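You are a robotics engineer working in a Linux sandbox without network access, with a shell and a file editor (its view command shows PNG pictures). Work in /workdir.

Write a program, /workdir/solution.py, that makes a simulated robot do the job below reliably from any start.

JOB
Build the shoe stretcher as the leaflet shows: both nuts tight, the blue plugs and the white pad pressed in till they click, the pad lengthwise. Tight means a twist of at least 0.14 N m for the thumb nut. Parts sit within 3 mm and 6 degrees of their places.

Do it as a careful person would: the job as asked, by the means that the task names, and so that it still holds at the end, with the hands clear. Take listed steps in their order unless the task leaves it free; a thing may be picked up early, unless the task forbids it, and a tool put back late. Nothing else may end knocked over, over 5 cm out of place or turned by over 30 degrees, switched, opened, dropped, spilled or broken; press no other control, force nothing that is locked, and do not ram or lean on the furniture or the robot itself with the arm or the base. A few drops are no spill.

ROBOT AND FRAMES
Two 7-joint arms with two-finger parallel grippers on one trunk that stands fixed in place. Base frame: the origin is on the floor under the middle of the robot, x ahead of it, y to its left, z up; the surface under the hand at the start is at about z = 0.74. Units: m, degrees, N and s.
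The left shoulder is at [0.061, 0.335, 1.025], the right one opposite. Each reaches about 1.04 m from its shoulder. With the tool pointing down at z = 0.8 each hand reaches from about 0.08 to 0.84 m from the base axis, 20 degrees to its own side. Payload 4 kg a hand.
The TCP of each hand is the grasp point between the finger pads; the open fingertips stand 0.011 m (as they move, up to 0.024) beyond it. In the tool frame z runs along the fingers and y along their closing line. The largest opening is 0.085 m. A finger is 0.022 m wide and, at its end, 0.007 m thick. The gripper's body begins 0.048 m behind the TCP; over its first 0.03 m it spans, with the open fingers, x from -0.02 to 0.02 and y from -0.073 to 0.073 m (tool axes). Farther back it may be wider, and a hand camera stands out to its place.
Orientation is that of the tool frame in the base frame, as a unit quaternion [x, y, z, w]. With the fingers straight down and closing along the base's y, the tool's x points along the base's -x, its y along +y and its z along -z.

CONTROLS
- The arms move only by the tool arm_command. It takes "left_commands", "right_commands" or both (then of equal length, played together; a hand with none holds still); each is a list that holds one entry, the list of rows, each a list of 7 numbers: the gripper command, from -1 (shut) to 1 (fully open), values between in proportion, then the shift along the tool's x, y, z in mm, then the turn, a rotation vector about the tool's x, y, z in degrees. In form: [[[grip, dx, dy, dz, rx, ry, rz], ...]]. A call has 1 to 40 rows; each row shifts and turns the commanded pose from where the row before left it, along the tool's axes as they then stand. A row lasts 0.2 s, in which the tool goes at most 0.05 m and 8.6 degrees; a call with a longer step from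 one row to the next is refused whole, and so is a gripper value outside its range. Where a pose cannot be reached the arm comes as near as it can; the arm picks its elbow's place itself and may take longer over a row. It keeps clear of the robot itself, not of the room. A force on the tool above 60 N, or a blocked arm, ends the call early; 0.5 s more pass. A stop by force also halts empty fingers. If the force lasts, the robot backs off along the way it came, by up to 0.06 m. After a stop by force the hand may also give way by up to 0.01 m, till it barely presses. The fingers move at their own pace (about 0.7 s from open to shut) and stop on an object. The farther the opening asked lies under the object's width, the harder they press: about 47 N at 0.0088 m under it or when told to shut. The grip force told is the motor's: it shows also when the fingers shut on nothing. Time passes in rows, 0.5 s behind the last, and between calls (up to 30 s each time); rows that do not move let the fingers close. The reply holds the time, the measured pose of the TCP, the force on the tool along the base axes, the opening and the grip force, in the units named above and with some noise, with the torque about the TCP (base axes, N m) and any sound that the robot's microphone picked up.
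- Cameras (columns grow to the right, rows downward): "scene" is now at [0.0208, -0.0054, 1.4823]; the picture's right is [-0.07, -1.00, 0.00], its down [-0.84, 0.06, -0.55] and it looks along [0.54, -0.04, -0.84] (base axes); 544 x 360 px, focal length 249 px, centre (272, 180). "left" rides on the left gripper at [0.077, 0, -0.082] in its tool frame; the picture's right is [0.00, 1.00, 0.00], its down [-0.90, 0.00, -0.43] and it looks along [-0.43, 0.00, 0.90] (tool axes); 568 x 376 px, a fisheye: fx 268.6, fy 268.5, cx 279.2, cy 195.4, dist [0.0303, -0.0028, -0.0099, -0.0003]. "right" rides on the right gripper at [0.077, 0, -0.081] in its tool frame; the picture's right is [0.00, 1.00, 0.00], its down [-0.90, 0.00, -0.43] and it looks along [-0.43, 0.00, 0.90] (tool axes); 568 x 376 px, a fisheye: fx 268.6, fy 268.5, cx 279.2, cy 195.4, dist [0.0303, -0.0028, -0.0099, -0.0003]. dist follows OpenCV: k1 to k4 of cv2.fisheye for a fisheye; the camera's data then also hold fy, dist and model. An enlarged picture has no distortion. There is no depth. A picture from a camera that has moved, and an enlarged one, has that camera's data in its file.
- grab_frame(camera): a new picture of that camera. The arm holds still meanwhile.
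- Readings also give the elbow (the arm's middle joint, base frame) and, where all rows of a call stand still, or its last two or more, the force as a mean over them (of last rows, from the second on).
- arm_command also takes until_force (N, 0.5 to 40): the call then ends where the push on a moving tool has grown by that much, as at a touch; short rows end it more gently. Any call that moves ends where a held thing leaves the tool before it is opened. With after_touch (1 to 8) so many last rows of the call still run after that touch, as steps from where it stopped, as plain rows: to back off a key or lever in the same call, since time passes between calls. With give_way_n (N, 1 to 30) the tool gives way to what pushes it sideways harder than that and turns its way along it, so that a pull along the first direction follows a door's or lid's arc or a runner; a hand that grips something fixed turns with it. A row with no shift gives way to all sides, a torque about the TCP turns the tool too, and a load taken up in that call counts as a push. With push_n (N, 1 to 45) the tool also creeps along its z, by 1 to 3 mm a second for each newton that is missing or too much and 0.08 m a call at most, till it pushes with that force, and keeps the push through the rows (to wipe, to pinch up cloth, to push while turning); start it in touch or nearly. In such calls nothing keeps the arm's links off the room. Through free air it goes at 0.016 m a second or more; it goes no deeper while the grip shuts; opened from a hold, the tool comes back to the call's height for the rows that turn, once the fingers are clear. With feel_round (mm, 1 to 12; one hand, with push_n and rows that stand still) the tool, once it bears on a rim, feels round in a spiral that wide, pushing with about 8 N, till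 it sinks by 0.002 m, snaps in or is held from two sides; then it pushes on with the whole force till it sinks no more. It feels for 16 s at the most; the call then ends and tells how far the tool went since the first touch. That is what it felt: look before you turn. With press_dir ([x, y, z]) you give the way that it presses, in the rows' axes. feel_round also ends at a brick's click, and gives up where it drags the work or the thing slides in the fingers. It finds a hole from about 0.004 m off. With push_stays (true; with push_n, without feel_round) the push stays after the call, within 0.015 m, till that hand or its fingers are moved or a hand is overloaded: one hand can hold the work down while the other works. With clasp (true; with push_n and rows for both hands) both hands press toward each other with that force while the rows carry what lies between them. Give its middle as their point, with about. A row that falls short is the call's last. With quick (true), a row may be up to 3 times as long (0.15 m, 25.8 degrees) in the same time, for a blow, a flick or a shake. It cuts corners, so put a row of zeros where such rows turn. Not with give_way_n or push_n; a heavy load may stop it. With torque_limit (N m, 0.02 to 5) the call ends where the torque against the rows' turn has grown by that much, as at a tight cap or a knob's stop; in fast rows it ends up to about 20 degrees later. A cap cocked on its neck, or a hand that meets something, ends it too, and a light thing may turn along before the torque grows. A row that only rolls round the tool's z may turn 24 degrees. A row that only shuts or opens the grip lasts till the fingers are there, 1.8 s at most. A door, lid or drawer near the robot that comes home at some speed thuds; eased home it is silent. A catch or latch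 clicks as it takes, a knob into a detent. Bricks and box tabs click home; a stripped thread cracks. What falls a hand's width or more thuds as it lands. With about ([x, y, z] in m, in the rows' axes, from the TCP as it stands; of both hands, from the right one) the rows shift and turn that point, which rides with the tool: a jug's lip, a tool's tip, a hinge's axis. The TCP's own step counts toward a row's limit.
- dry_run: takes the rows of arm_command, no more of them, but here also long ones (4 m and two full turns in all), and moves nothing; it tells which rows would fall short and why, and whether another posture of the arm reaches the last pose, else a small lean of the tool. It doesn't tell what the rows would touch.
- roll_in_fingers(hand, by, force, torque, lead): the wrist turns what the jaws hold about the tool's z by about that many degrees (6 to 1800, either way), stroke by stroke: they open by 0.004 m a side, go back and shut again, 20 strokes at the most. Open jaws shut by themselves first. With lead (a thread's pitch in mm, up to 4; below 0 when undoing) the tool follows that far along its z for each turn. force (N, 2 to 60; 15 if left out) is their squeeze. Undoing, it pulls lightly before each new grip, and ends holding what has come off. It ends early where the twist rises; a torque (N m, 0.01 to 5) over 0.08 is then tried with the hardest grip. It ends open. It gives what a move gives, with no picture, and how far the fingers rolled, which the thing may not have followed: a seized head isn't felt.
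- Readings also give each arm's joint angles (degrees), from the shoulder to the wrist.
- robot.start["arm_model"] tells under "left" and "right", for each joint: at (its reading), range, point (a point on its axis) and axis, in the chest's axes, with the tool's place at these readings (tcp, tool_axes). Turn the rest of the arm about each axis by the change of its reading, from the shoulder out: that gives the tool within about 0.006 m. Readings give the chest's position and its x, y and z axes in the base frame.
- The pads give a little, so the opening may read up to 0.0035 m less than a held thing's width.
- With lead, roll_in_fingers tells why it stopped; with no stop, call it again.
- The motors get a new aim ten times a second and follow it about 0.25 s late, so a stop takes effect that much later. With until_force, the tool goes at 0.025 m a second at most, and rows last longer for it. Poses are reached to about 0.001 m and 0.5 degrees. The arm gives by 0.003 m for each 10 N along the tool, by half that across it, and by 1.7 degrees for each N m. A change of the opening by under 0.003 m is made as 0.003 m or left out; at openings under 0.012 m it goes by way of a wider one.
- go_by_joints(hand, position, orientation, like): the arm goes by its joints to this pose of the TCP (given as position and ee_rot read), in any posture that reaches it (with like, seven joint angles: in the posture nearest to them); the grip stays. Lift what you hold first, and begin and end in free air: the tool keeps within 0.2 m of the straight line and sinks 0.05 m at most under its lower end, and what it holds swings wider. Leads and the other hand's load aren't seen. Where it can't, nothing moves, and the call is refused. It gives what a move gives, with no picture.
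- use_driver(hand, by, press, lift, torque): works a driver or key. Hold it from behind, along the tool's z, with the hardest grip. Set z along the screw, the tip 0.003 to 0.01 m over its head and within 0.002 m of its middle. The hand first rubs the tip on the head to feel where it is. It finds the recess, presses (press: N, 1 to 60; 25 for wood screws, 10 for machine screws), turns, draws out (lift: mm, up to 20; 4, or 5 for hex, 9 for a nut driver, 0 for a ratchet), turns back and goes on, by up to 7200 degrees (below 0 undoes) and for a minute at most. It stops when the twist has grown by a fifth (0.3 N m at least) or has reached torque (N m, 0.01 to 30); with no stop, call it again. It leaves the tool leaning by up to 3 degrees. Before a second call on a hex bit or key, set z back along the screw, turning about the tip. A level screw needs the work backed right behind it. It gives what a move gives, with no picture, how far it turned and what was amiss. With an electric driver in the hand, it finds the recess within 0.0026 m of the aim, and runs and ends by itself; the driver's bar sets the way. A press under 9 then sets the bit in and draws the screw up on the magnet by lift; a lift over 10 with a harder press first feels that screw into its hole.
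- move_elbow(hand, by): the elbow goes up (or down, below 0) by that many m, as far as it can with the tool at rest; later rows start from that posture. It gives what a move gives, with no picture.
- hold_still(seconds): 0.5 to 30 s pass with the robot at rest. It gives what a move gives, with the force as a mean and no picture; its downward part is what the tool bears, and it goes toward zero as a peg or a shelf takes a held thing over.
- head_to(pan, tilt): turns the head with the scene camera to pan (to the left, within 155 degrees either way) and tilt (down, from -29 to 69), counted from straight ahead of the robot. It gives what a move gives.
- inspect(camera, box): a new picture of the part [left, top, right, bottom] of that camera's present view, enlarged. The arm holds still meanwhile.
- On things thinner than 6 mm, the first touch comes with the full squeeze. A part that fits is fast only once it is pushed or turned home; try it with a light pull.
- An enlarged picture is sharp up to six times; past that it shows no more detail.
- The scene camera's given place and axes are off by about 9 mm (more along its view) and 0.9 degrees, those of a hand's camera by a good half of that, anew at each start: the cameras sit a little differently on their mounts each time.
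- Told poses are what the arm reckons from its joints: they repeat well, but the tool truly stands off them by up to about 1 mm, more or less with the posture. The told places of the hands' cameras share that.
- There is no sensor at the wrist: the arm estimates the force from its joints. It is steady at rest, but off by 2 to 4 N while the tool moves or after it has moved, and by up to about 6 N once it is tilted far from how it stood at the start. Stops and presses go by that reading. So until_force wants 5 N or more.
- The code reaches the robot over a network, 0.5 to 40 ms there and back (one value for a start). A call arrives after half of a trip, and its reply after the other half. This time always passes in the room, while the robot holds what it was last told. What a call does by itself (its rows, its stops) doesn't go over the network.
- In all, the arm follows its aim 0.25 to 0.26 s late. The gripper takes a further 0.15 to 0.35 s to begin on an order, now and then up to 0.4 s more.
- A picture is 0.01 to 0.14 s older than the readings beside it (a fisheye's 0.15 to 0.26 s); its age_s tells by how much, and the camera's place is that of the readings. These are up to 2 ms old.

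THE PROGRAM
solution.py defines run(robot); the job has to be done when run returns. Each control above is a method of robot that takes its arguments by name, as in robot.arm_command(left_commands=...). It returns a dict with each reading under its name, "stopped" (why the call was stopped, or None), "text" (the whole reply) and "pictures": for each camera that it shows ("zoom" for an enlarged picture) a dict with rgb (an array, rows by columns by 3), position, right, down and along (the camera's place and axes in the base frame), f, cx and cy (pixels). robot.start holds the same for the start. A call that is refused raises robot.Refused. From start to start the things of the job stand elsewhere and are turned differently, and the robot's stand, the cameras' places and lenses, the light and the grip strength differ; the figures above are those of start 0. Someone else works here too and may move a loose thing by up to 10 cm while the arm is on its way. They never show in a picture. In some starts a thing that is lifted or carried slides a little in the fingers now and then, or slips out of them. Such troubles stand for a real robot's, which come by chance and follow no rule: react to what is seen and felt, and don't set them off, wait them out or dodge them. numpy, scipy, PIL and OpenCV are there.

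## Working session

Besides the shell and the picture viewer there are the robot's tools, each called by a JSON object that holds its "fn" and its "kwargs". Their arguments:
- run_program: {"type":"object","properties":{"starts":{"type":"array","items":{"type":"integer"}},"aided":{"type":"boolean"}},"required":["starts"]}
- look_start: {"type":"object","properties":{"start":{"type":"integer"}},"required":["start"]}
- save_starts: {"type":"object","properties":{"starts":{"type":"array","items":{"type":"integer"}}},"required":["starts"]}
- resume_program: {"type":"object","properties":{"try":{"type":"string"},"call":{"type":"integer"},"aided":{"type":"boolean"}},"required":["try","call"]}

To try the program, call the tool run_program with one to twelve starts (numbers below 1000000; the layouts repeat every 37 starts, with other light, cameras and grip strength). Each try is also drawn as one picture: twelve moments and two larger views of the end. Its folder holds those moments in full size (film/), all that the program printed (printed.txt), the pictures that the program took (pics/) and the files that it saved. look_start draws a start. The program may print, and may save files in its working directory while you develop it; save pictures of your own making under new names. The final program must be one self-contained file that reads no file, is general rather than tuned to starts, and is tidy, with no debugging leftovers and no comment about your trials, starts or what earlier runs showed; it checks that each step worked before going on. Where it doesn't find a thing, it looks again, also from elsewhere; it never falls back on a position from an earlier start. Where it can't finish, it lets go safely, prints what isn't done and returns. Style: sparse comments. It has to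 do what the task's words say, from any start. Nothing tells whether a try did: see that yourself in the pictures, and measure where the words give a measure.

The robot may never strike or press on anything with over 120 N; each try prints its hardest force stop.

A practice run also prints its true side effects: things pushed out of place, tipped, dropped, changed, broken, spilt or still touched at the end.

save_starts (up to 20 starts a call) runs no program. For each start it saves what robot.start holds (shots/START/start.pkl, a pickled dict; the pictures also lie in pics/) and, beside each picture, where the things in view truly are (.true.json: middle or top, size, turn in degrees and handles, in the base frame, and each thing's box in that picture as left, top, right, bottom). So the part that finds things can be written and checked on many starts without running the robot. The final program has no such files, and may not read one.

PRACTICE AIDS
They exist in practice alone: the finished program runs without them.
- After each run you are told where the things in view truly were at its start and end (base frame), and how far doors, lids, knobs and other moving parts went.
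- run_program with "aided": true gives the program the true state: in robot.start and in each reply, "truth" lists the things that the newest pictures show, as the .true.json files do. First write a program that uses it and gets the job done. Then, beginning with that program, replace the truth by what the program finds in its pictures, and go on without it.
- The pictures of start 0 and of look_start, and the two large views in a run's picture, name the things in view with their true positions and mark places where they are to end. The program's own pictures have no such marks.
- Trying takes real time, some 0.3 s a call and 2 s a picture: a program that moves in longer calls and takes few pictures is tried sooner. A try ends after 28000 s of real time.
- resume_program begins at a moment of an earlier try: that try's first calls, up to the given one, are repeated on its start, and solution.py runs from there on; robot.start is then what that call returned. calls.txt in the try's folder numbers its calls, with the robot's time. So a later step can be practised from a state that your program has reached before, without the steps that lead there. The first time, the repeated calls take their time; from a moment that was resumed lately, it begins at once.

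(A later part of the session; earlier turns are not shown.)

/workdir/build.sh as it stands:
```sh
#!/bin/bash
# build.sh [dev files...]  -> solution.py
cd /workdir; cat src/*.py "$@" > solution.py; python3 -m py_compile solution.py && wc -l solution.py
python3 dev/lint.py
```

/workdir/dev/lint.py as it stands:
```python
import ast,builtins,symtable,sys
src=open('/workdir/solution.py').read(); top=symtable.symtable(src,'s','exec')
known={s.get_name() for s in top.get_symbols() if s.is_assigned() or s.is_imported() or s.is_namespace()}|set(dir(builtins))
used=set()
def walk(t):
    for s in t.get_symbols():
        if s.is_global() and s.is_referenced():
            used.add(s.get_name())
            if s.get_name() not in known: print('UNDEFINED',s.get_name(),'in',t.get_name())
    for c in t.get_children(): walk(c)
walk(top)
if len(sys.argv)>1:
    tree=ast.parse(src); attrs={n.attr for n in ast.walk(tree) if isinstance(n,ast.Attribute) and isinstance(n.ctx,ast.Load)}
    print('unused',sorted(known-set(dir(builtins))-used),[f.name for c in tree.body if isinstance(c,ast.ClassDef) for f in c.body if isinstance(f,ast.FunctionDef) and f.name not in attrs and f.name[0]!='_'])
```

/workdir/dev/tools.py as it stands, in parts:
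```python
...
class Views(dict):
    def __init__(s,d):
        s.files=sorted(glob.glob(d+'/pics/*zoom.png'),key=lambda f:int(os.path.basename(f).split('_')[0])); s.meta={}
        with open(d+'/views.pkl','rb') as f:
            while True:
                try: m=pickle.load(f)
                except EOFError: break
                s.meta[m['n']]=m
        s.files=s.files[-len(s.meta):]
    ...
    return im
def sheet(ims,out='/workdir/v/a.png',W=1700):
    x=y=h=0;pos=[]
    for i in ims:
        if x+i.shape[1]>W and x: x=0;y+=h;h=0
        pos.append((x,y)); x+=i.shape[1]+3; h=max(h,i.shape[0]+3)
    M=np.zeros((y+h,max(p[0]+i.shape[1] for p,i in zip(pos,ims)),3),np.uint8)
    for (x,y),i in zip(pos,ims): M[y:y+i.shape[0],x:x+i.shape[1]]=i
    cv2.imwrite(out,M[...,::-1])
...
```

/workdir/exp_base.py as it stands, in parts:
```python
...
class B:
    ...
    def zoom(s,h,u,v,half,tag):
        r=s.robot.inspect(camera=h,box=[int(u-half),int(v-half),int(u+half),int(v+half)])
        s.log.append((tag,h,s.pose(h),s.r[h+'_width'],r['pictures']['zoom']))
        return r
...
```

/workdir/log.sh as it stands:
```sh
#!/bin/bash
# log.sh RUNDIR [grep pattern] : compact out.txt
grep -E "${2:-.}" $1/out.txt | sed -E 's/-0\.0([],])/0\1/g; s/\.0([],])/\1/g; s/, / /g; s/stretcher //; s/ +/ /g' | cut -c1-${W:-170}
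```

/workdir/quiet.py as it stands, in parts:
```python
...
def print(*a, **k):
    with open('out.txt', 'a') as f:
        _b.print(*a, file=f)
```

View /workdir/runs/051_start28/film.png

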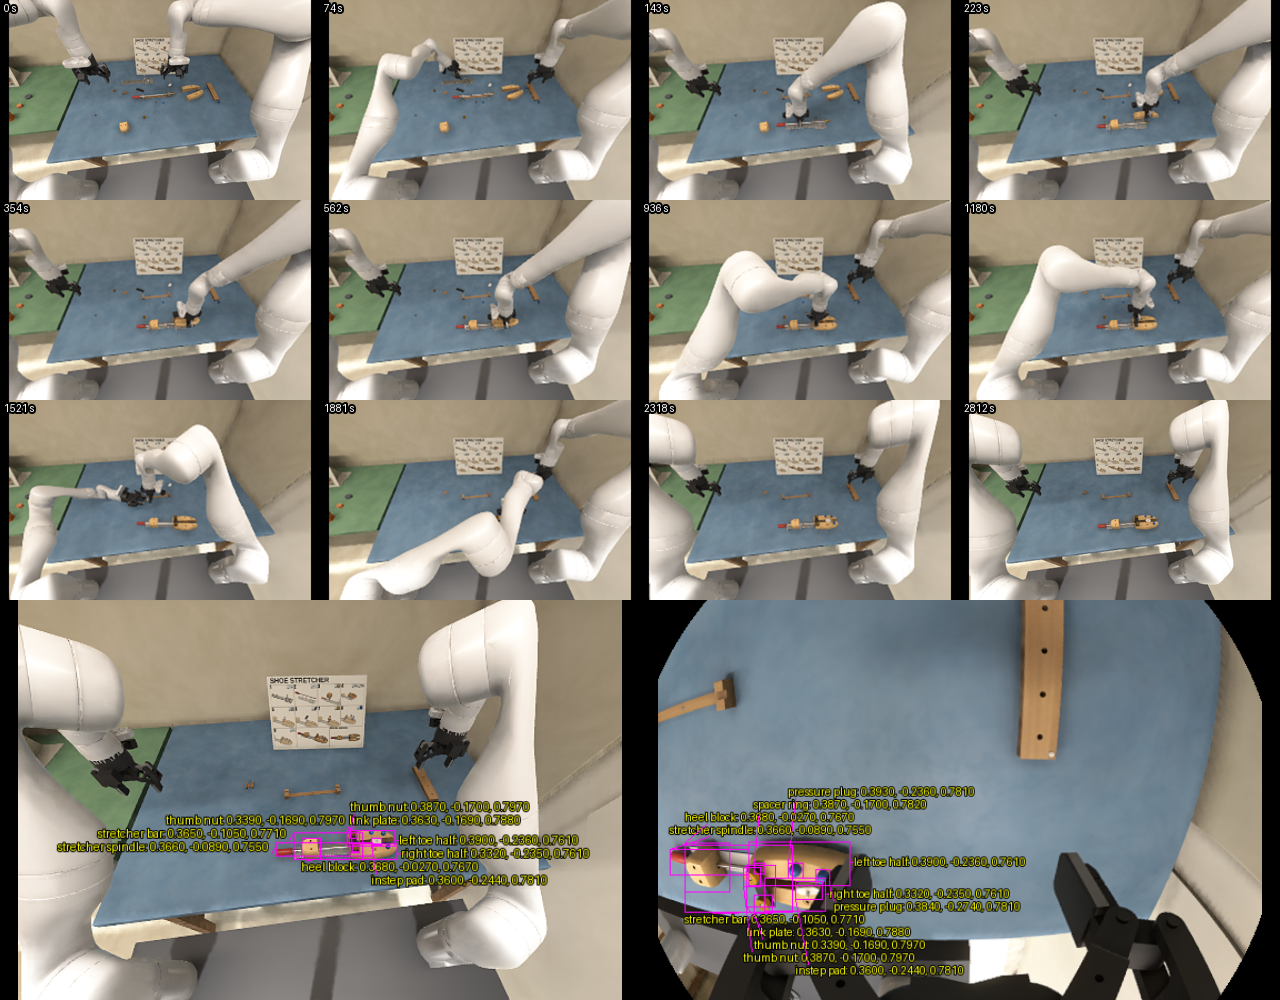

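View /workdir/runs/051_start30/film.png

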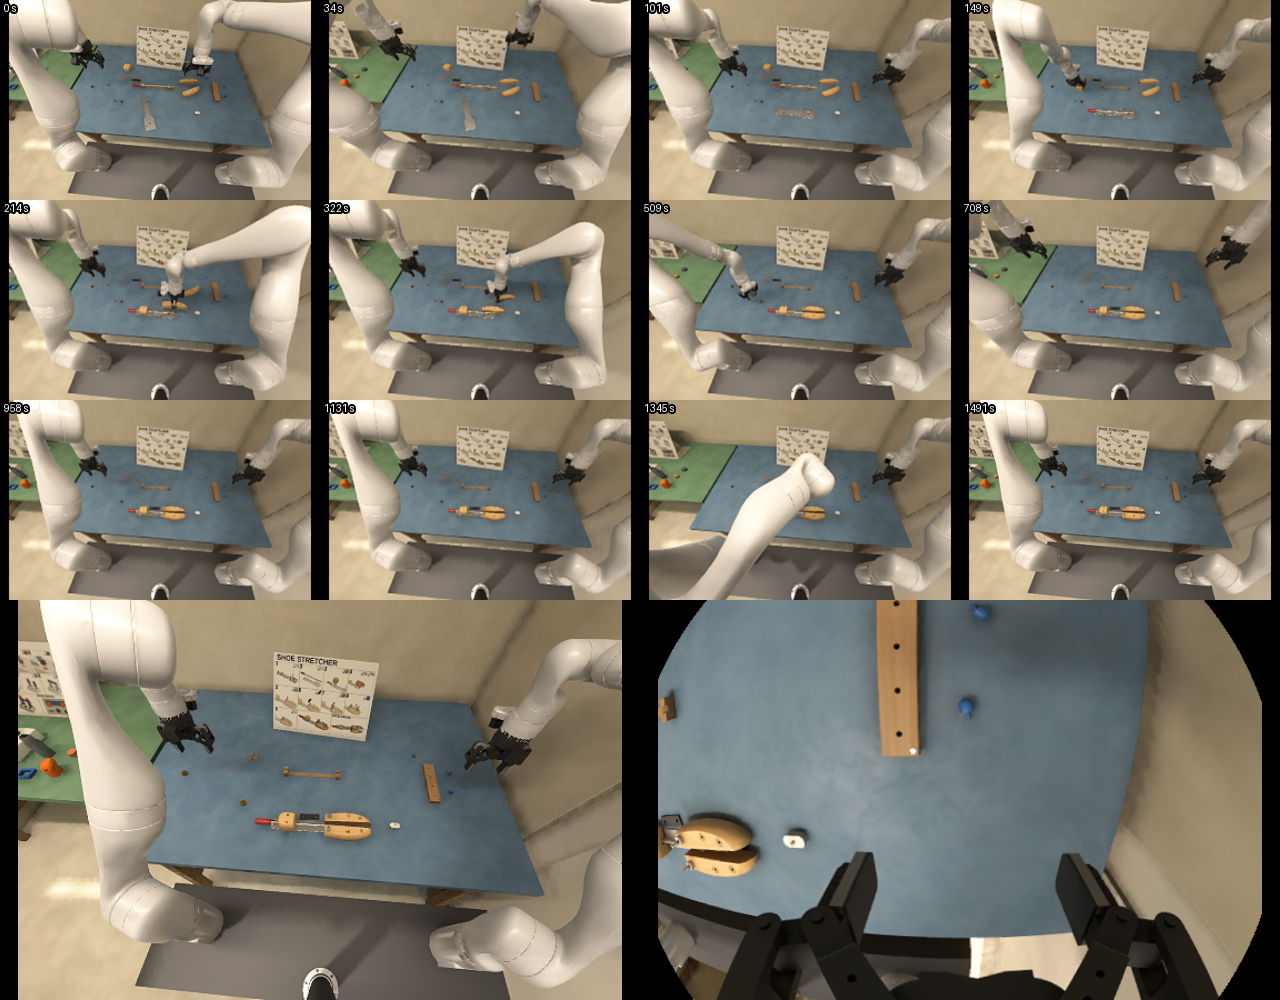

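```bash
cd /workdir && cat > dev/raw.py <<'E'
"""raw.py RUN first last [step] : sheet of a run's zoom pictures by file number"""
import sys,glob,os,cv2,numpy as np
S=int(os.environ.get('S',270)); d=sys.argv[1]; a,b=map(int,sys.argv[2:4]); st=int(sys.argv[4]) if len(sys.argv)>4 else 1
fs=sorted(glob.glob(d+'/pics/*zoom.png'),key=lambda f:int(os.path.basename(f).split('_')[0]))
ims=[]
for k,f in list(enumerate(fs,1))[a-1:b:st]:
    im=cv2.resize(cv2.imread(f),(S,S),interpolation=cv2.INTER_AREA); cv2.putText(im,f"{k} c{os.path.basename(f).split('_')[0]}",(3,14),0,.5,(0,255,255),1); ims.append(im)
n=1650//S
while len(ims)%n: ims.append(ims[0]*0)
cv2.imwrite(os.environ.get('O','/workdir/v/a.png'),np.vstack([np.hstack(ims[i:i+n]) for i in range(0,len(ims),n)])); print(len(fs))
E
python3 dev/raw.py runs/051_start30 52 69; O=v/b.png python3 dev/raw.py runs/051_start28 100 123; grep -n -B1 -A12 'def insist' src/h_job.py; cat dev/tools.py | sed -n 12,80p
```

```text
193
274
605-
606:    def insist(self, action, *arguments):
607-        """Do a step; after trouble, empty the hands, look again and try anew."""
608-        for attempt in range(1, TRIES + 1):
609-            try:
610-                self.attempt = attempt
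611-                if attempt > 1:
612-                    self.empty_hands()
613-                    self.find_parts()
614-                return action(*arguments)
615-            except (Trouble, self.robot.Refused) as trouble:
616-                dbg('!! TROUBLE',attempt,trouble,_CALLS[0])
617-                checkpoint(self,f't{_CALLS[0]}')
618-                if getattr(trouble, "lost", None):
        s.files=s.files[-len(s.meta):]
    def __missing__(s,n):
        m=s.meta[n]; v=View(dict(m,rgb=cv2.imread(s.files[n-1])[...,::-1].copy()),m['camera'],m['tool'],m['width']); v.m=m; v.n=n
        return v
def rect(v,T,ax,lim,at,k=6,g=10):
    (a0,a1),(b0,b1)=lim
    A,B=np.meshgrid(np.arange(a0,a1,1/k),np.arange(b1,b0,-1/k))
    P=np.zeros(A.shape+(3,)); i,j='xyz'.index(ax[0]),'xyz'.index(ax[1]); P[...,i]=A;P[...,j]=B;P[...,3-i-j]=at
    u=v.project(apply(T,P)).astype(np.float32); im=cv2.remap(v.rgb,u,None,cv2.INTER_CUBIC); o=im.copy()
    for a in range(int(np.ceil(a0/g))*g,int(a1),g): cv2.line(o,(int(round((a-a0)*k)),0),(int(round((a-a0)*k)),9999),(0,255,0),1)
    for b in range(int(np.ceil(b0/g))*g,int(b1),g): cv2.line(o,(0,int(round((b1-b)*k))),(9999,int(round((b1-b)*k))),(0,255,0),1)
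    im=cv2.addWeighted(im,0.7,o,0.3,0)
    for a in range(int(np.ceil(a0/g))*g,int(a1),g): cv2.putText(im,str(a),(int((a-a0)*k)+1,10),0,0.35,(255,255,0))
    for b in range(int(np.ceil(b0/g))*g,int(b1),g): cv2.putText(im,str(b),(0,int((b1-b)*k)-1),0,0.35,(255,255,0))
    cv2.putText(im,f'{v.n} {ax} {at}',(25,im.shape[0]-5),0,0.45,(255,255,255))
    return im
def sheet(ims,out='/workdir/v/a.png',W=1700):
    x=y=h=0;pos=[]
    for i in ims:
        if x+i.shape[1]>W and x: x=0;y+=h;h=0
        pos.append((x,y)); x+=i.shape[1]+3; h=max(h,i.shape[0]+3)
    M=np.zeros((y+h,max(p[0]+i.shape[1] for p,i in zip(pos,ims)),3),np.uint8)
    for (x,y),i in zip(pos,ims): M[y:y+i.shape[0],x:x+i.shape[1]]=i
    cv2.imwrite(out,M[...,::-1])
def at(x,y,yaw,z=TABLE): return shift(x,y,z)@turn(Z,yaw)
def overlay(v,items,crop=None,size=420,screens=()):
    im=v.rgb
    if crop is None: x0=y0=0; k=size/568
    else:
        u=v.project(apply(items[0][1],items[0][0].corners)); c=(u.min(0)+u.max(0))/2; h=min(np.ptp(u,axis=0).max()/2*crop,284); c=np.clip(c,h,568-h); x0,y0=c-h; k=size/2/h
    im=cv2.warpAffine(im,np.array([[k,0,-x0*k],[0,k,-y0*k]]),(size,size),flags=cv2.INTER_CUBIC)
    for sh,T in items:
        for tone,e in outline_of(sh,screens)(v,T):
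            for u in v.project(apply(T,e[:,0])): cv2.circle(im,tuple(((u-[x0,y0])*k*16).round().astype(int)),10,(0,255,0) if tone!='dark' else (255,0,255),-1,cv2.LINE_AA,4)
    cv2.putText(im,str(getattr(v,'n','')),(3,14),0,0.5,(255,255,0))
    return im
def delta(A,B,p=None):
    p=A[:3,3] if p is None else p
    D=B@inv(A); return np.concatenate([apply(D,p)-p,rotvec(D)]).round(2)
def dbg(*a): pass
def load_world(f):
    st=pickle.load(open(f,'rb')); w=World(); SH={s.name:s for s in (*KIT,*FIXTURES)}
    for nm,p,s in st['things']:
        t=Thing(SH[nm],p); t.seat=s if s is None else next((q.seat for q in STEPS if np.allclose(q.seat,s)),s); w.things.append(t)
    w.table=ConvexHull(st['table']); return w
```

View /workdir/v/a.png

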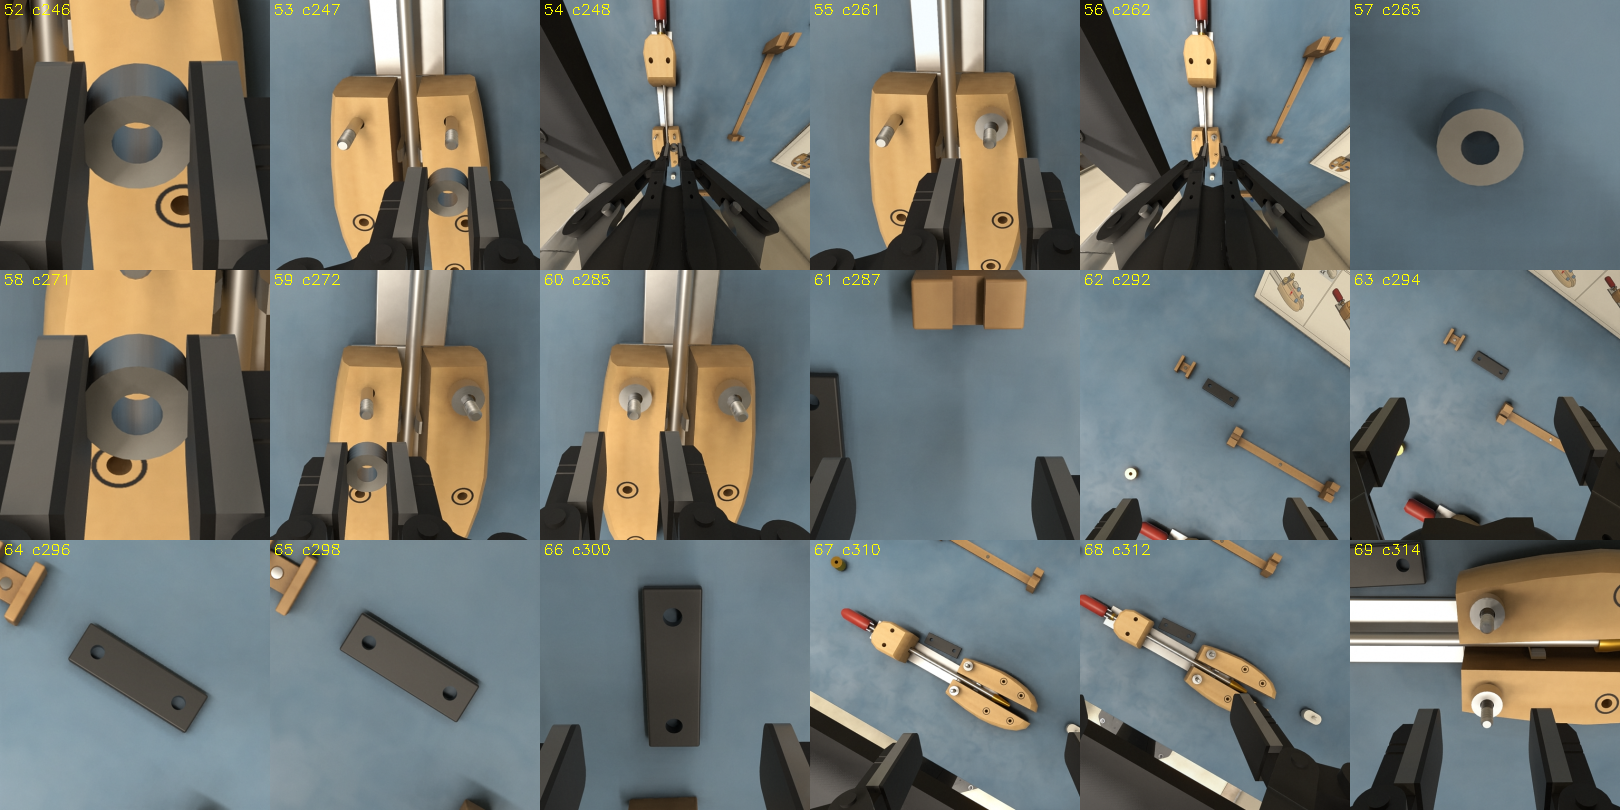

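View /workdir/v/b.png

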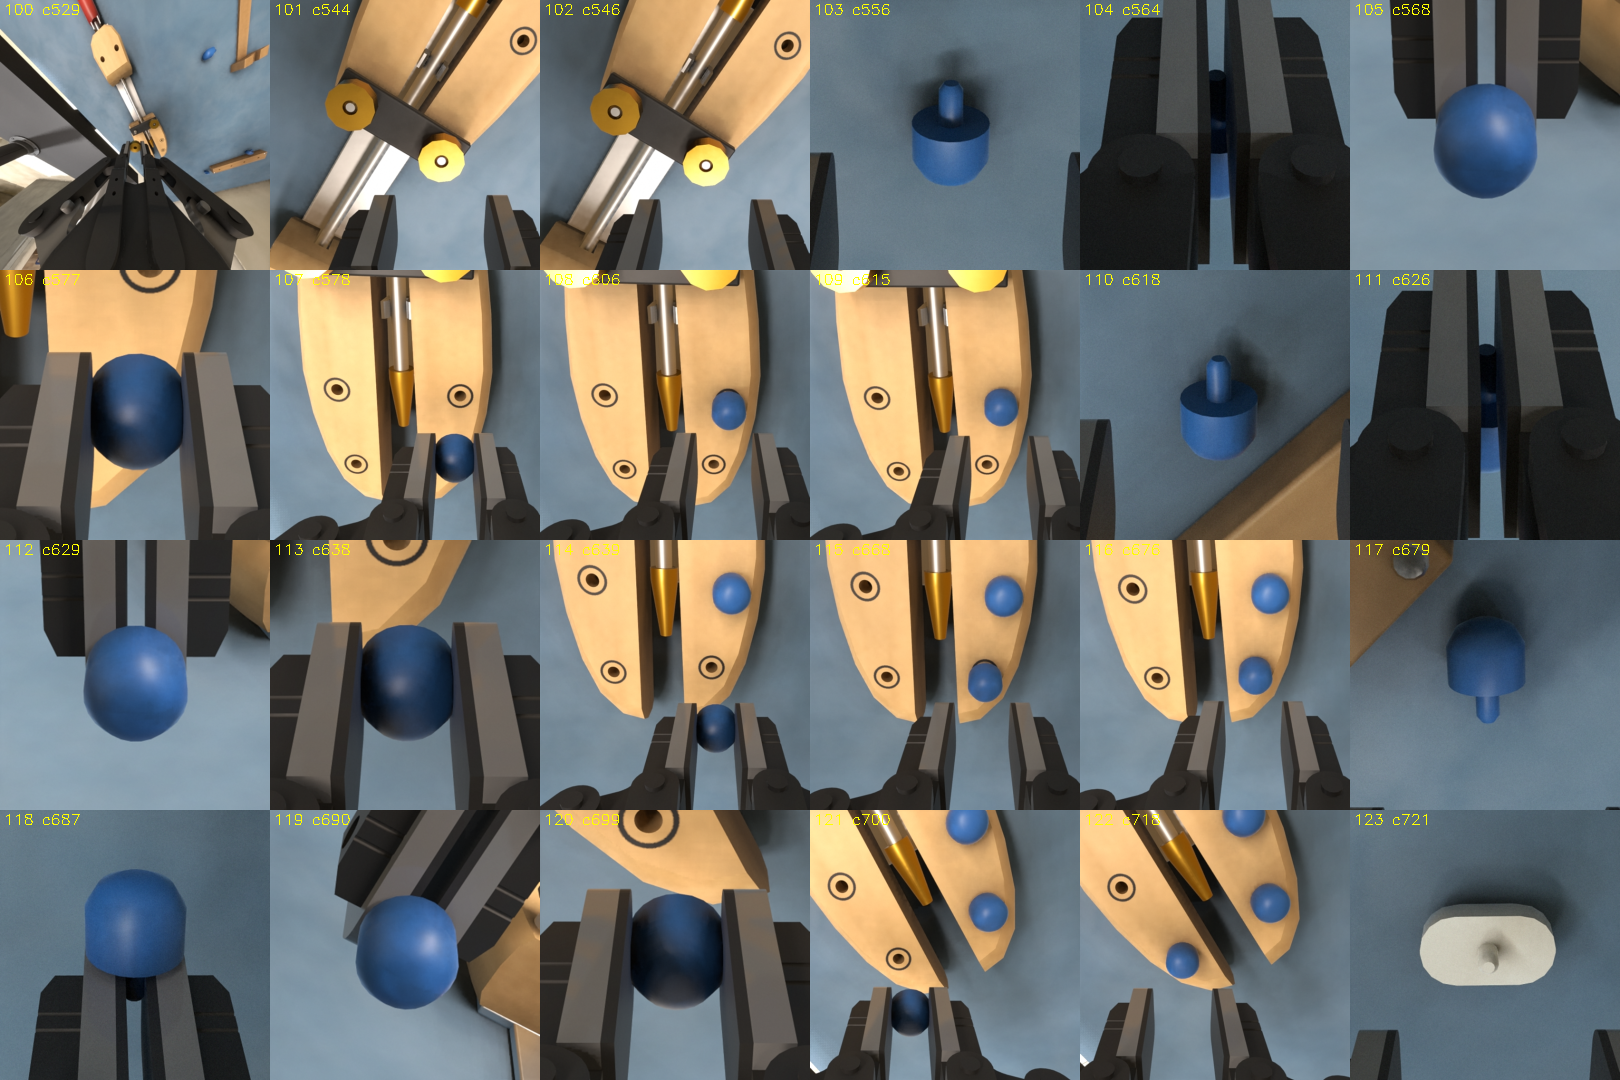

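```bash
cd /workdir && S=400 python3 dev/raw.py runs/051_start28 124 135; sed -n 720,770p runs/051_start28/calls.txt | tr '\n' ';'; echo; sed -n 298,312p runs/051_start30/calls.txt | tr '\n' ';'; echo 'TRIES=6' > /tmp/tries.py; ./build.sh dev/rec.py /tmp/tries.py
```

```text
274
720 2013.2 s arm_command;721 2014.9 s arm_command;722 2016.2 s arm_command;723 2018.2 s arm_command;724 2025.6 s arm_command;725 2028.8 s arm_command;726 2028.8 s inspect;727 2031.4 s arm_command;728 2031.4 s inspect;729 2051.4 s arm_command;730 2052.9 s arm_command;731 2054.5 s arm_command;732 2056.8 s arm_command;733 2056.8 s inspect;734 2059.4 s arm_command;735 2059.4 s inspect;736 2061.6 s arm_command;737 2061.6 s inspect;738 2064.1 s arm_command;739 2064.2 s inspect;740 2066.5 s arm_command;741 2066.5 s inspect;742 2069.1 s arm_command;743 2069.1 s inspect;744 2071.5 s arm_command;745 2071.5 s inspect;746 2074.0 s arm_command;747 2074.1 s inspect;748 2090.7 s arm_command;749 2093.2 s arm_command;750 2094.7 s arm_command;751 2096.3 s arm_command;752 2098.4 s arm_command;753 2098.4 s inspect;754 2101.0 s arm_command;755 2101.0 s inspect;756 2103.4 s arm_command;757 2103.4 s inspect;758 2105.9 s arm_command;759 2106.0 s inspect;760 2108.1 s arm_command;761 2108.2 s inspect;762 2110.7 s arm_command;763 2110.7 s inspect;764 2113.1 s arm_command;765 2113.1 s inspect;766 2115.6 s arm_command;767 2115.7 s inspect;768 2132.2 s arm_command;769 2134.7 s arm_command;770 2136.2 s arm_command;
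298 708.2 s inspect;299 710.5 s arm_command;300 710.5 s inspect;301 713.0 s arm_command;302 713.0 s inspect;303 715.4 s arm_command;304 715.4 s inspect;305 717.9 s arm_command;306 717.9 s inspect;307 736.2 s arm_command;308 740.5 s arm_command;309 740.5 s inspect;310 744.3 s arm_command;311 744.3 s inspect;312 754.3 s arm_command;2080 solution.py
```

View /workdir/v/a.png

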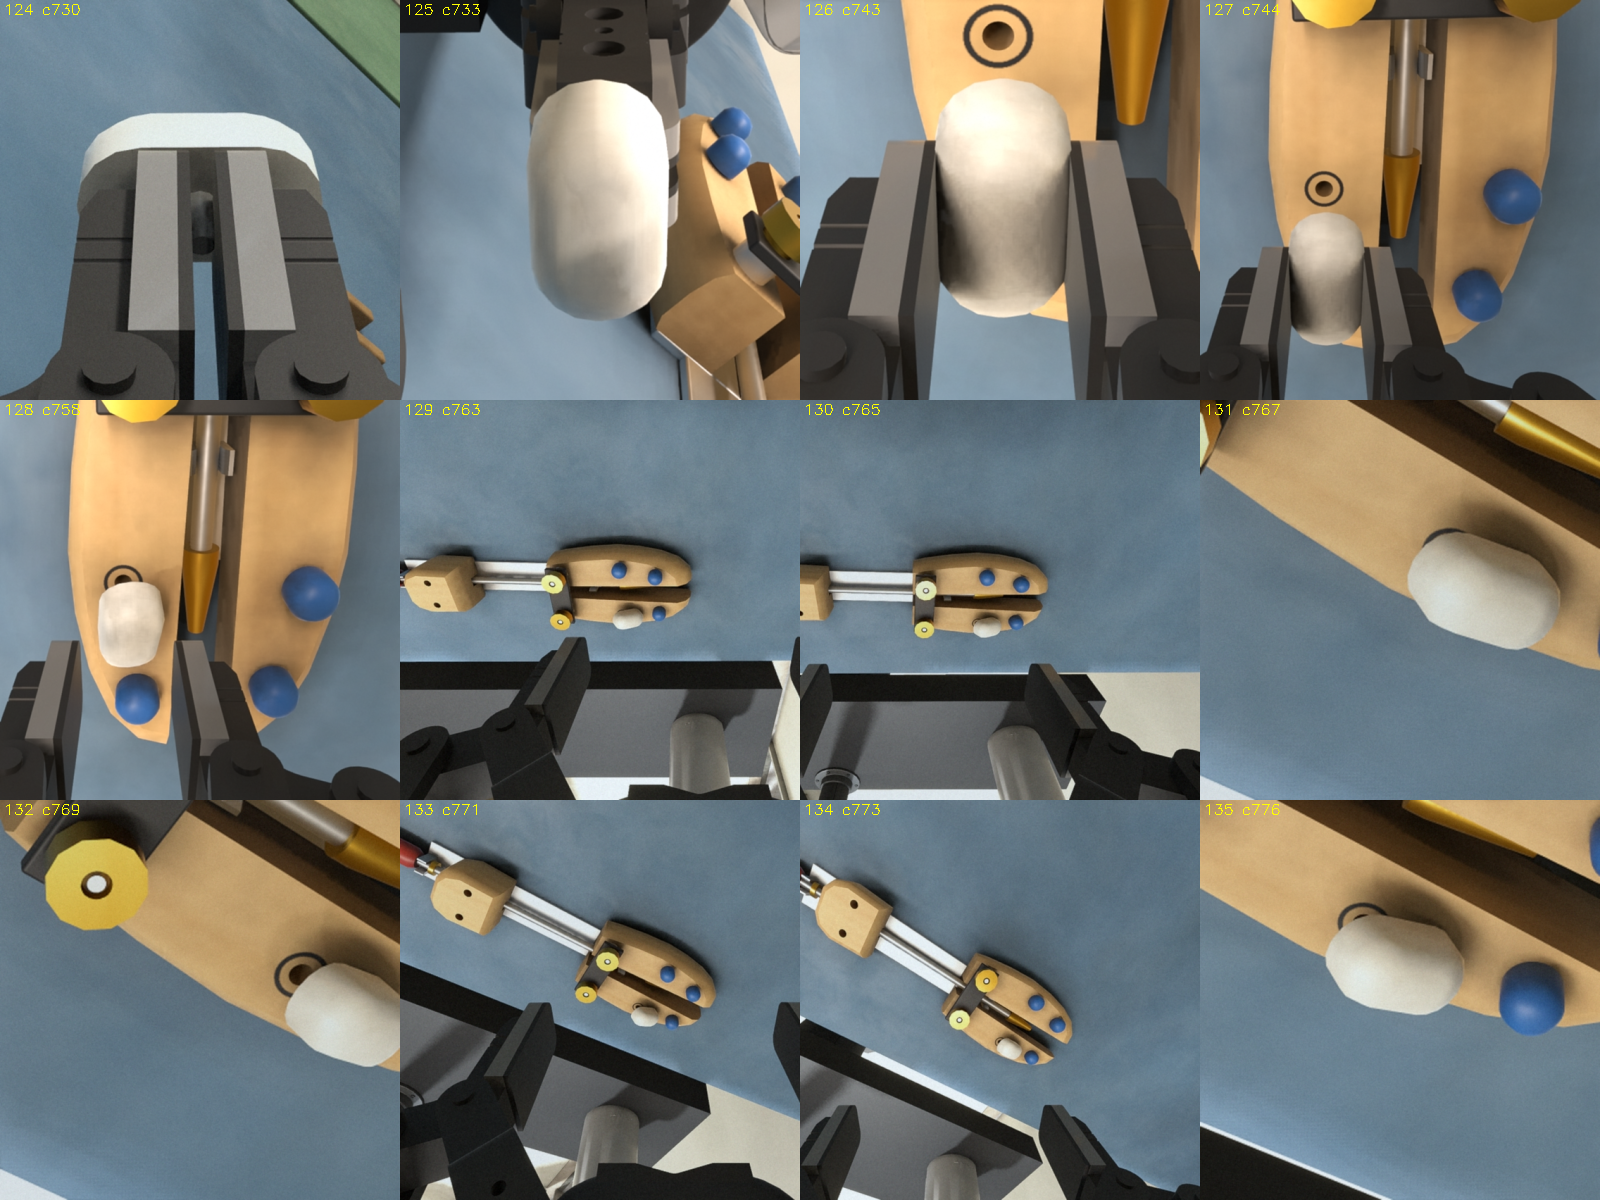

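{"fn": "run_program", "kwargs": {"starts": [28,29,30]}}

```text
start 28: the program ran to its end; ended at 1469 s after 511 calls; force stops 0; side effects: none; picture: runs/052_start28/film.png
truly, at the start (base frame, m): stretcher bar middle [0.803, 0.086, 0.771], turned -91.0 degrees; stretcher spindle middle [0.616, -0.05, 0.76], turned -90.0 degrees; left toe half middle [0.664, -0.356, 0.757], turned -86.0 degrees; right toe half middle [0.578, -0.375, 0.757], turned -71.0 degrees; heel block middle [0.371, 0.173, 0.763], turned 7.0 degrees; link plate middle [0.7, 0.067, 0.742], turned -31.0 degrees; spacer ring middle [0.498, 0.386, 0.744], turned -81.0 degrees; spacer ring middle [0.561, -0.053, 0.744], turned -20.0 degrees; thumb nut middle [0.438, 0.042, 0.746], turned -59.0 degrees; thumb nut middle [0.716, 0.276, 0.746], turned -118.0 degrees; pressure plug middle [0.655, -0.485, 0.748], turned 134.0 degrees; pressure plug middle [0.498, -0.531, 0.748], turned 46.0 degrees; pressure plug middle [0.552, -0.108, 0.748], turned -102.0 degrees; instep pad middle [0.718, -0.188, 0.752], turned -40.0 degrees
truly, at the end (base frame, m): stretcher bar middle [0.379, -0.103, 0.771], turned -94.0 degrees; stretcher spindle middle [0.379, -0.087, 0.755], turned -94.0 degrees; left toe half middle [0.398, -0.235, 0.761], turned -93.0 degrees; right toe half middle [0.341, -0.231, 0.761], turned -95.0 degrees; heel block middle [0.384, -0.025, 0.767], turned -93.0 degrees; link plate middle [0.374, -0.167, 0.788], turned 86.0 degrees; spacer ring middle [0.398, -0.169, 0.782], turned 122.0 degrees; spacer ring middle [0.351, -0.166, 0.782], turned -117.0 degrees; thumb nut middle [0.35, -0.166, 0.797], turned 121.0 degrees; thumb nut middle [0.398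, -0.169, 0.797], turned 81.0 degrees; pressure plug middle [0.39, -0.273, 0.78], turned 105.0 degrees; pressure plug middle [0.344, -0.273, 0.78], turned 37.0 degrees; pressure plug middle [0.4, -0.235, 0.78], turned 79.0 degrees; instep pad middle [0.341, -0.229, 0.781], turned -95.0 degrees
The shoe stretcher is built.

start 29: the program ran to its end; ended at 1342 s after 453 calls; force stops 0; side effects: none; picture: runs/052_start29/film.png
truly, at the start (base frame, m): stretcher bar middle [0.819, -0.078, 0.771], turned 95.0 degrees; stretcher spindle middle [0.616, 0.15, 0.76], turned -90.0 degrees; left toe half middle [0.712, -0.063, 0.757], turned -84.0 degrees; right toe half middle [0.61, -0.16, 0.757], turned -85.0 degrees; heel block middle [0.677, 0.538, 0.763], turned 178.0 degrees; link plate middle [0.594, 0.447, 0.742], turned -24.0 degrees; spacer ring middle [0.706, 0.274, 0.744], turned 21.0 degrees; spacer ring middle [0.708, 0.34, 0.744], turned 102.0 degrees; thumb nut middle [0.744, 0.182, 0.746], turned -152.0 degrees; thumb nut middle [0.664, 0.241, 0.746], turned 39.0 degrees; pressure plug middle [0.587, -0.292, 0.748], turned -36.0 degrees; pressure plug middle [0.46, -0.157, 0.748], turned 138.0 degrees; pressure plug middle [0.49, 0.018, 0.748], turned 62.0 degrees; instep pad middle [0.522, -0.112, 0.752], turned 15.0 degrees
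truly, at the end (base frame, m): stretcher bar middle [0.372, 0.07, 0.771], turned 83.0 degrees; stretcher spindle middle [0.37, 0.055, 0.755], turned 83.0 degrees; left toe half middle [0.361, 0.204, 0.761], turned 83.0 degrees; right toe half middle [0.416, 0.197, 0.761], turned 82.0 degrees; heel block middle [0.363, -0.007, 0.767], turned 85.0 degrees; link plate middle [0.38, 0.135, 0.788], turned -98.0 degrees; spacer ring middle [0.356, 0.137, 0.782], turned 60.0 degrees; spacer ring middle [0.403, 0.132, 0.782], turned 149.0 degrees; thumb nut middle [0.404, 0.132, 0.797], turned -123.0 degrees; thumb nut middle [0.356, 0.138, 0.797], turned 42.0 degrees; pressure plug middle [0.587, -0.292, 0.748], turned -36.0 degrees; pressure plug middle [0.358, 0.204, 0.78], turned -105.0 degrees; pressure plug middle [0.371, 0.24, 0.78], turned -141.0 degrees; instep pad middle [0.522, -0.112, 0.752], turned 15.0 degrees
Gave up: no grasp reaches the pressure plug. Not fitted: pressure plug, instep pad.

start 30: the program ran to its end; ended at 1510 s after 557 calls; force stops 0; side effects: none; picture: runs/052_start30/film.png
truly, at the start (base frame, m): stretcher bar middle [0.394, 0.128, 0.771], turned -162.0 degrees; stretcher spindle middle [0.616, 0.1, 0.76], turned -90.0 degrees; left toe half middle [0.689, -0.173, 0.757], turned -79.0 degrees; right toe half middle [0.581, -0.191, 0.757], turned -60.0 degrees; heel block middle [0.795, 0.36, 0.763], turned -97.0 degrees; link plate middle [0.677, 0.258, 0.742], turned -2.0 degrees; spacer ring middle [0.606, 0.474, 0.744], turned -140.0 degrees; spacer ring middle [0.463, 0.379, 0.744], turned 175.0 degrees; thumb nut middle [0.459, 0.327, 0.746], turned 37.0 degrees; thumb nut middle [0.577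, 0.595, 0.746], turned -18.0 degrees; pressure plug middle [0.749, -0.328, 0.748], turned -110.0 degrees; pressure plug middle [0.667, -0.454, 0.748], turned 141.0 degrees; pressure plug middle [0.568, -0.444, 0.748], turned -77.0 degrees; instep pad middle [0.409, -0.218, 0.752], turned 90.0 degrees
truly, at the end (base frame, m): stretcher bar middle [0.408, 0.078, 0.771], turned -102.0 degrees; stretcher spindle middle [0.41, 0.092, 0.755], turned -102.0 degrees; left toe half middle [0.41, -0.056, 0.761], turned -100.0 degrees; right toe half middle [0.354, -0.045, 0.761], turned -102.0 degrees; heel block middle [0.423, 0.154, 0.767], turned -102.0 degrees; link plate middle [0.394, 0.014, 0.788], turned 78.0 degrees; spacer ring middle [0.371, 0.02, 0.782], turned 171.0 degrees; spacer ring middle [0.418, 0.009, 0.782], turned 22.0 degrees; thumb nut middle [0.371, 0.019, 0.797], turned 135.0 degrees; thumb nut middle [0.418, 0.009, 0.797], turned 135.0 degrees; pressure plug middle [0.352, -0.087, 0.78], turned 72.0 degrees; pressure plug middle [0.398, -0.093, 0.78], turned 88.0 degrees; pressure plug middle [0.412, -0.057, 0.78], turned 62.0 degrees; instep pad middle [0.355, -0.043, 0.781], turned 78.0 degrees
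The shoe stretcher is built.
```

```bash
cd /workdir; cat dev/sum.sh; dev/sum.sh runs/052_start*; grep -n TROUBLE runs/052_start29/out.txt; ls runs/052_start29/*.pkl; grep site runs/052_start29/out.txt; sed -n '/checkpoint 9 /,$p' runs/052_start28/out.txt | grep -v travel | cut -c1-190
```

```text
#!/bin/bash
for d in "$@"; do echo "-- $d"; W=120 /workdir/log.sh $d 'TROUBLE|^pick|survey; |>> .*(thud|leant|untwist|nothing)' | sed -E 's/\[[^]]*\] (lean|None)/\1/g; s/pick //; s/ None//; s/^(l|r)(eft|ight)/\1/; s/ lean 0.0//; s/ 14$//; s/ half| block| ring|pressure |instep |thumb |link |TROUBLE |the //g' | head -${N:-60} | tr '\n' ';' | cut -c1-${C:-1500}; echo; done
-- runs/052_start28
survey; missing [] [False False];l bar lean 31.0 carry;r spindle fit;!! 1 heel is not where it was 77;l heel fit;r left toe fit;r right toe fit;l spacer fit;l spacer fit;l plate fit;l nut fit;l nut fit;r plug pass;r plug pass;r plug pass;r pad pass;

-- runs/052_start29
survey; missing [] [False False];l bar lean 48.0 carry;l spindle fit;!! 1 heel is not where it was 65;l heel fit;r left toe carry;r left toe fit;r right toe fit;l spacer fit;l spacer fit;!! 1 plate is not where it was 223;l plate fit;l nut fit 9;l nut fit;l plug pass;r plug pass;!! 1 no grasp reaches plug 409;!! 2 no grasp reaches plug 420;!! 3 no grasp reaches plug 428;!! 4 no grasp reaches plug 436;!! 5 no grasp reaches plug 444;!! 6 no grasp reaches plug 452;

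-- runs/052_start30
survey; missing [] [False False];r bar carry;l spindle fit;l heel lean 10.0 carry;l heel fit;!! 1 heel slipped out of fingers 82;l heel fit;r left toe fit;r right toe fit;!! 1 right toe has tilted in fingers 197;r right toe fit;l spacer fit;!! 1 spacer slipped out of fingers 244;l spacer fit;l spacer fit;l plate fit;l nut fit;l nut fit;r plug pass;r plug pass;r plug pass;l pad pass;

34:!! TROUBLE 1 the heel block is not where it was 65
153:!! TROUBLE 1 the link plate is not where it was 223
283:!! TROUBLE 1 no grasp reaches the pressure plug 409
294:!! TROUBLE 2 no grasp reaches the pressure plug 420
304:!! TROUBLE 3 no grasp reaches the pressure plug 428
314:!! TROUBLE 4 no grasp reaches the pressure plug 436
324:!! TROUBLE 5 no grasp reaches the pressure plug 444
334:!! TROUBLE 6 no grasp reaches the pressure plug 452
runs/052_start29/ck_0.pkl
runs/052_start29/ck_1.pkl
runs/052_start29/ck_10.pkl
runs/052_start29/ck_11.pkl
runs/052_start29/ck_2.pkl
runs/052_start29/ck_3.pkl
runs/052_start29/ck_4.pkl
runs/052_start29/ck_5.pkl
runs/052_start29/ck_6.pkl
runs/052_start29/ck_7.pkl
runs/052_start29/ck_8.pkl
runs/052_start29/ck_9.pkl
runs/052_start29/ck_survey.pkl
runs/052_start29/ck_t223.pkl
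runs/052_start29/ck_t409.pkl
runs/052_start29/ck_t420.pkl
runs/052_start29/ck_t428.pkl
runs/052_start29/ck_t436.pkl
runs/052_start29/ck_t444.pkl
runs/052_start29/ck_t452.pkl
runs/052_start29/ck_t65.pkl
runs/052_start29/views.pkl
site [375.  75.] 90.0
== checkpoint 9 call 370 1312s
  as thought 1.0
confirm pressure plug [72] [0.2, 0.1, -0.0, 0.0, 0.0, 0.6] 1.0
pick right pressure plug [ 551.78 -106.33  748.  ] lean 0.0 pass 14 [0.2, -0.4, 0.3, 0.3, -0.0, 0.5] None
  grasp 4.8 5 44.8
pass 74 [0.0, 0.4, -0.2, 0.0, 0.0, 0.0] 1.0 [-0.  0. -1.] [-0.4 -0.9  0. ]
  grasp 15.6 16 47.3
both 15.6 4.8 [ 2.  -2.  -0.4] [-0.2, -0.5, 0.6, -0.0, 0.1, 0.4]
hold pressure plug 75 kept [0.1, 0.0, 0.3, 0.0, -0.0, 0.0] 1.0 slid [-1.2, 0.0, 2.0, -0.0, 5.3, -0.1] 1.0
work 76 [0.6, 0.2, -0.0, 0.0, -0.0, -2.2] 0.89
aimed (0, 0) [ 1.3 -0.6]
   >> left arm_command heard: snap [ 399. -232.  803.] 1225.8
  press 16 803.4 [-3.7  3.7 12.7] ['heard: snap']
work 77 [0.6, -0.7, -0.0, 0.0, -0.0, 0.3] 0.93
height 77 [-0.1, 0.2, -0.4, -0.0, -0.0, -0.0] 1.0 2.1 1.0
== checkpoint 10 call 404 1390s
  as thought 1.0
confirm pressure plug [78] [-0.7, 0.5, -0.1, 0.0, -0.0, 1.2] 1.0
pick right pressure plug [ 654.72 -483.12  748.  ] lean 0.0 pass 14 [0.2, 0.4, -0.1, -0.0, 0.0, 0.1] None
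  grasp 4.8 5 44.3
pass 80 [0.0, -0.1, -0.4, 0.0, 0.0, -0.0] 1.0 [-0.  0. -1.] [-0.3 -0.9 -0. ]
  grasp 16.1 16 47.7
both 16.1 4.8 [ 3.2 -2.4  0.2] [0.4, 0.8, -0.2, 0.1, -0.1, -0.1]
hold pressure plug 81 kept [-0.3, 0.0, -0.1, 0.0, 0.0, 0.2] 1.0 slid [-0.9, 0.0, 0.7, 0.0, 1.3, 0.2] 1.0
work 82 [0.1, 0.4, 0.0, -0.0, -0.0, 0.1] 0.93
aimed (0, 0) [ 1.3 -0.6]
  press 16 808.4 [-4.1  6.2 15.5] []
   >> left arm_command heard: snap [ 388. -273.  802.] 1302.1
  press 25 801.8 [-3.3  4.6 24.4] ['heard: snap']
work 83 [1.4, -1.2, 0.0, -0.0, -0.0, 1.1] 0.93
height 83 [-0.1, -0.0, -0.1, 0.0, 0.0, 0.1] 1.0 2.5 1.0
== checkpoint 11 call 439 1475s
  as thought 1.0
confirm pressure plug [84] [0.6, 0.3, 0.0, 0.0, 0.0, 2.0] 1.0
pick right pressure plug [ 498.36 -530.11  747.99] lean 0.0 pass 14 [-0.3, -0.6, -0.3, 0.1, -0.0, 0.1] None
  grasp 4.8 5 44.3
hold pressure plug 85 kept [0.8, 0.1, 0.1, 0.0, -0.0, -0.7] 1.0 slid [2.9, -0.1, 6.9, 0.0, 23.3, -0.2] 1.0
pass 86 [0.2, -0.3, 0.3, -0.0, -0.0, -0.0] 1.0 [ 0. -0. -1.] [ 0. -1. -0.]
  grasp 16.1 16 48.2
both 16.1 4.8 [ 1.8 -4.5  1.4] [0.4, -0.2, 0.1, 0.0, -0.3, 0.0]
hold pressure plug 87 kept [-0.3, 0.0, 0.4, 0.0, -0.0, -0.3] 1.0 slid [-1.4, 0.0, 1.9, -0.0, 1.5, -0.2] 1.0
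work 88 [-3.3, -0.0, -0.0, -0.0, 0.0, -2.0] 0.94
aimed (0, 0) [ 1.3 -0.6]
   >> left arm_command heard: snap [ 343. -271.  804.] 1375.2
  press 16 804.0 [-1.8  5.7 12.3] ['heard: snap']
work 89 [1.0, -0.9, 0.0, -0.0, 0.0, 0.7] 0.96
height 89 [0.1, 0.2, -0.6, -0.0, 0.0, -0.0] 1.0 2.1 1.0
== checkpoint 12 call 473 1554s
  as thought 1.0
confirm instep pad [90] [-0.5, -0.8, -0.0, -0.0, 0.0, 0.2] 1.0
pick right instep pad [ 717.78 -187.96  751.77] lean 0.0 pass 14 [-0.3, 0.5, 0.4, -0.0, -0.1, -0.1] None
  grasp 4.8 5 44.9
hold instep pad 91 kept [-4.0, 0.1, -0.3, -0.0, -0.0, 0.0] 0.85 slid [-6.1, -0.1, -0.5, 0.1, 16.2, -0.7] 0.85
pass 92 [4.0, 0.2, 0.1, 0.0, 0.0, -0.9] 0.95 [ 0.  1. -0.] [-0. -1.  0.]
  grasp 19.2 19 48.3
both 19.2 4.8 [ 1.2 -2.6  0.2] [-0.1, 0.1, -0.1, -0.4, 0.2, 0.3]
hold instep pad 93 kept [-1.0, -0.1, 0.0, -0.0, -0.0, 0.9] 1.0 slid [-2.0, -0.0, 2.0, 0.0, -7.0, 0.5] 1.0
work 94 [0.1, -0.2, 0.0, -0.0, 0.0, -0.2] 0.89
aimed (0, 0) [ 1.3 -0.6]
  press 16 805.2 [-3.9  5.9 16. ] []
  press 25 804.9 [-5.6  8.9 25. ] []
   >> left arm_command heard: snap [ 342. -229.  802.] 1454.6
  press 32 802.1 [-6.4  9.8 28.4] ['heard: snap']
work 95 [0.9, -0.5, -0.0, 0.0, 0.0, 0.5] 0.94
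height 95 [-0.0, 0.1, 0.1, -0.0, 0.0, 0.1] 1.0 1.8 1.0
```

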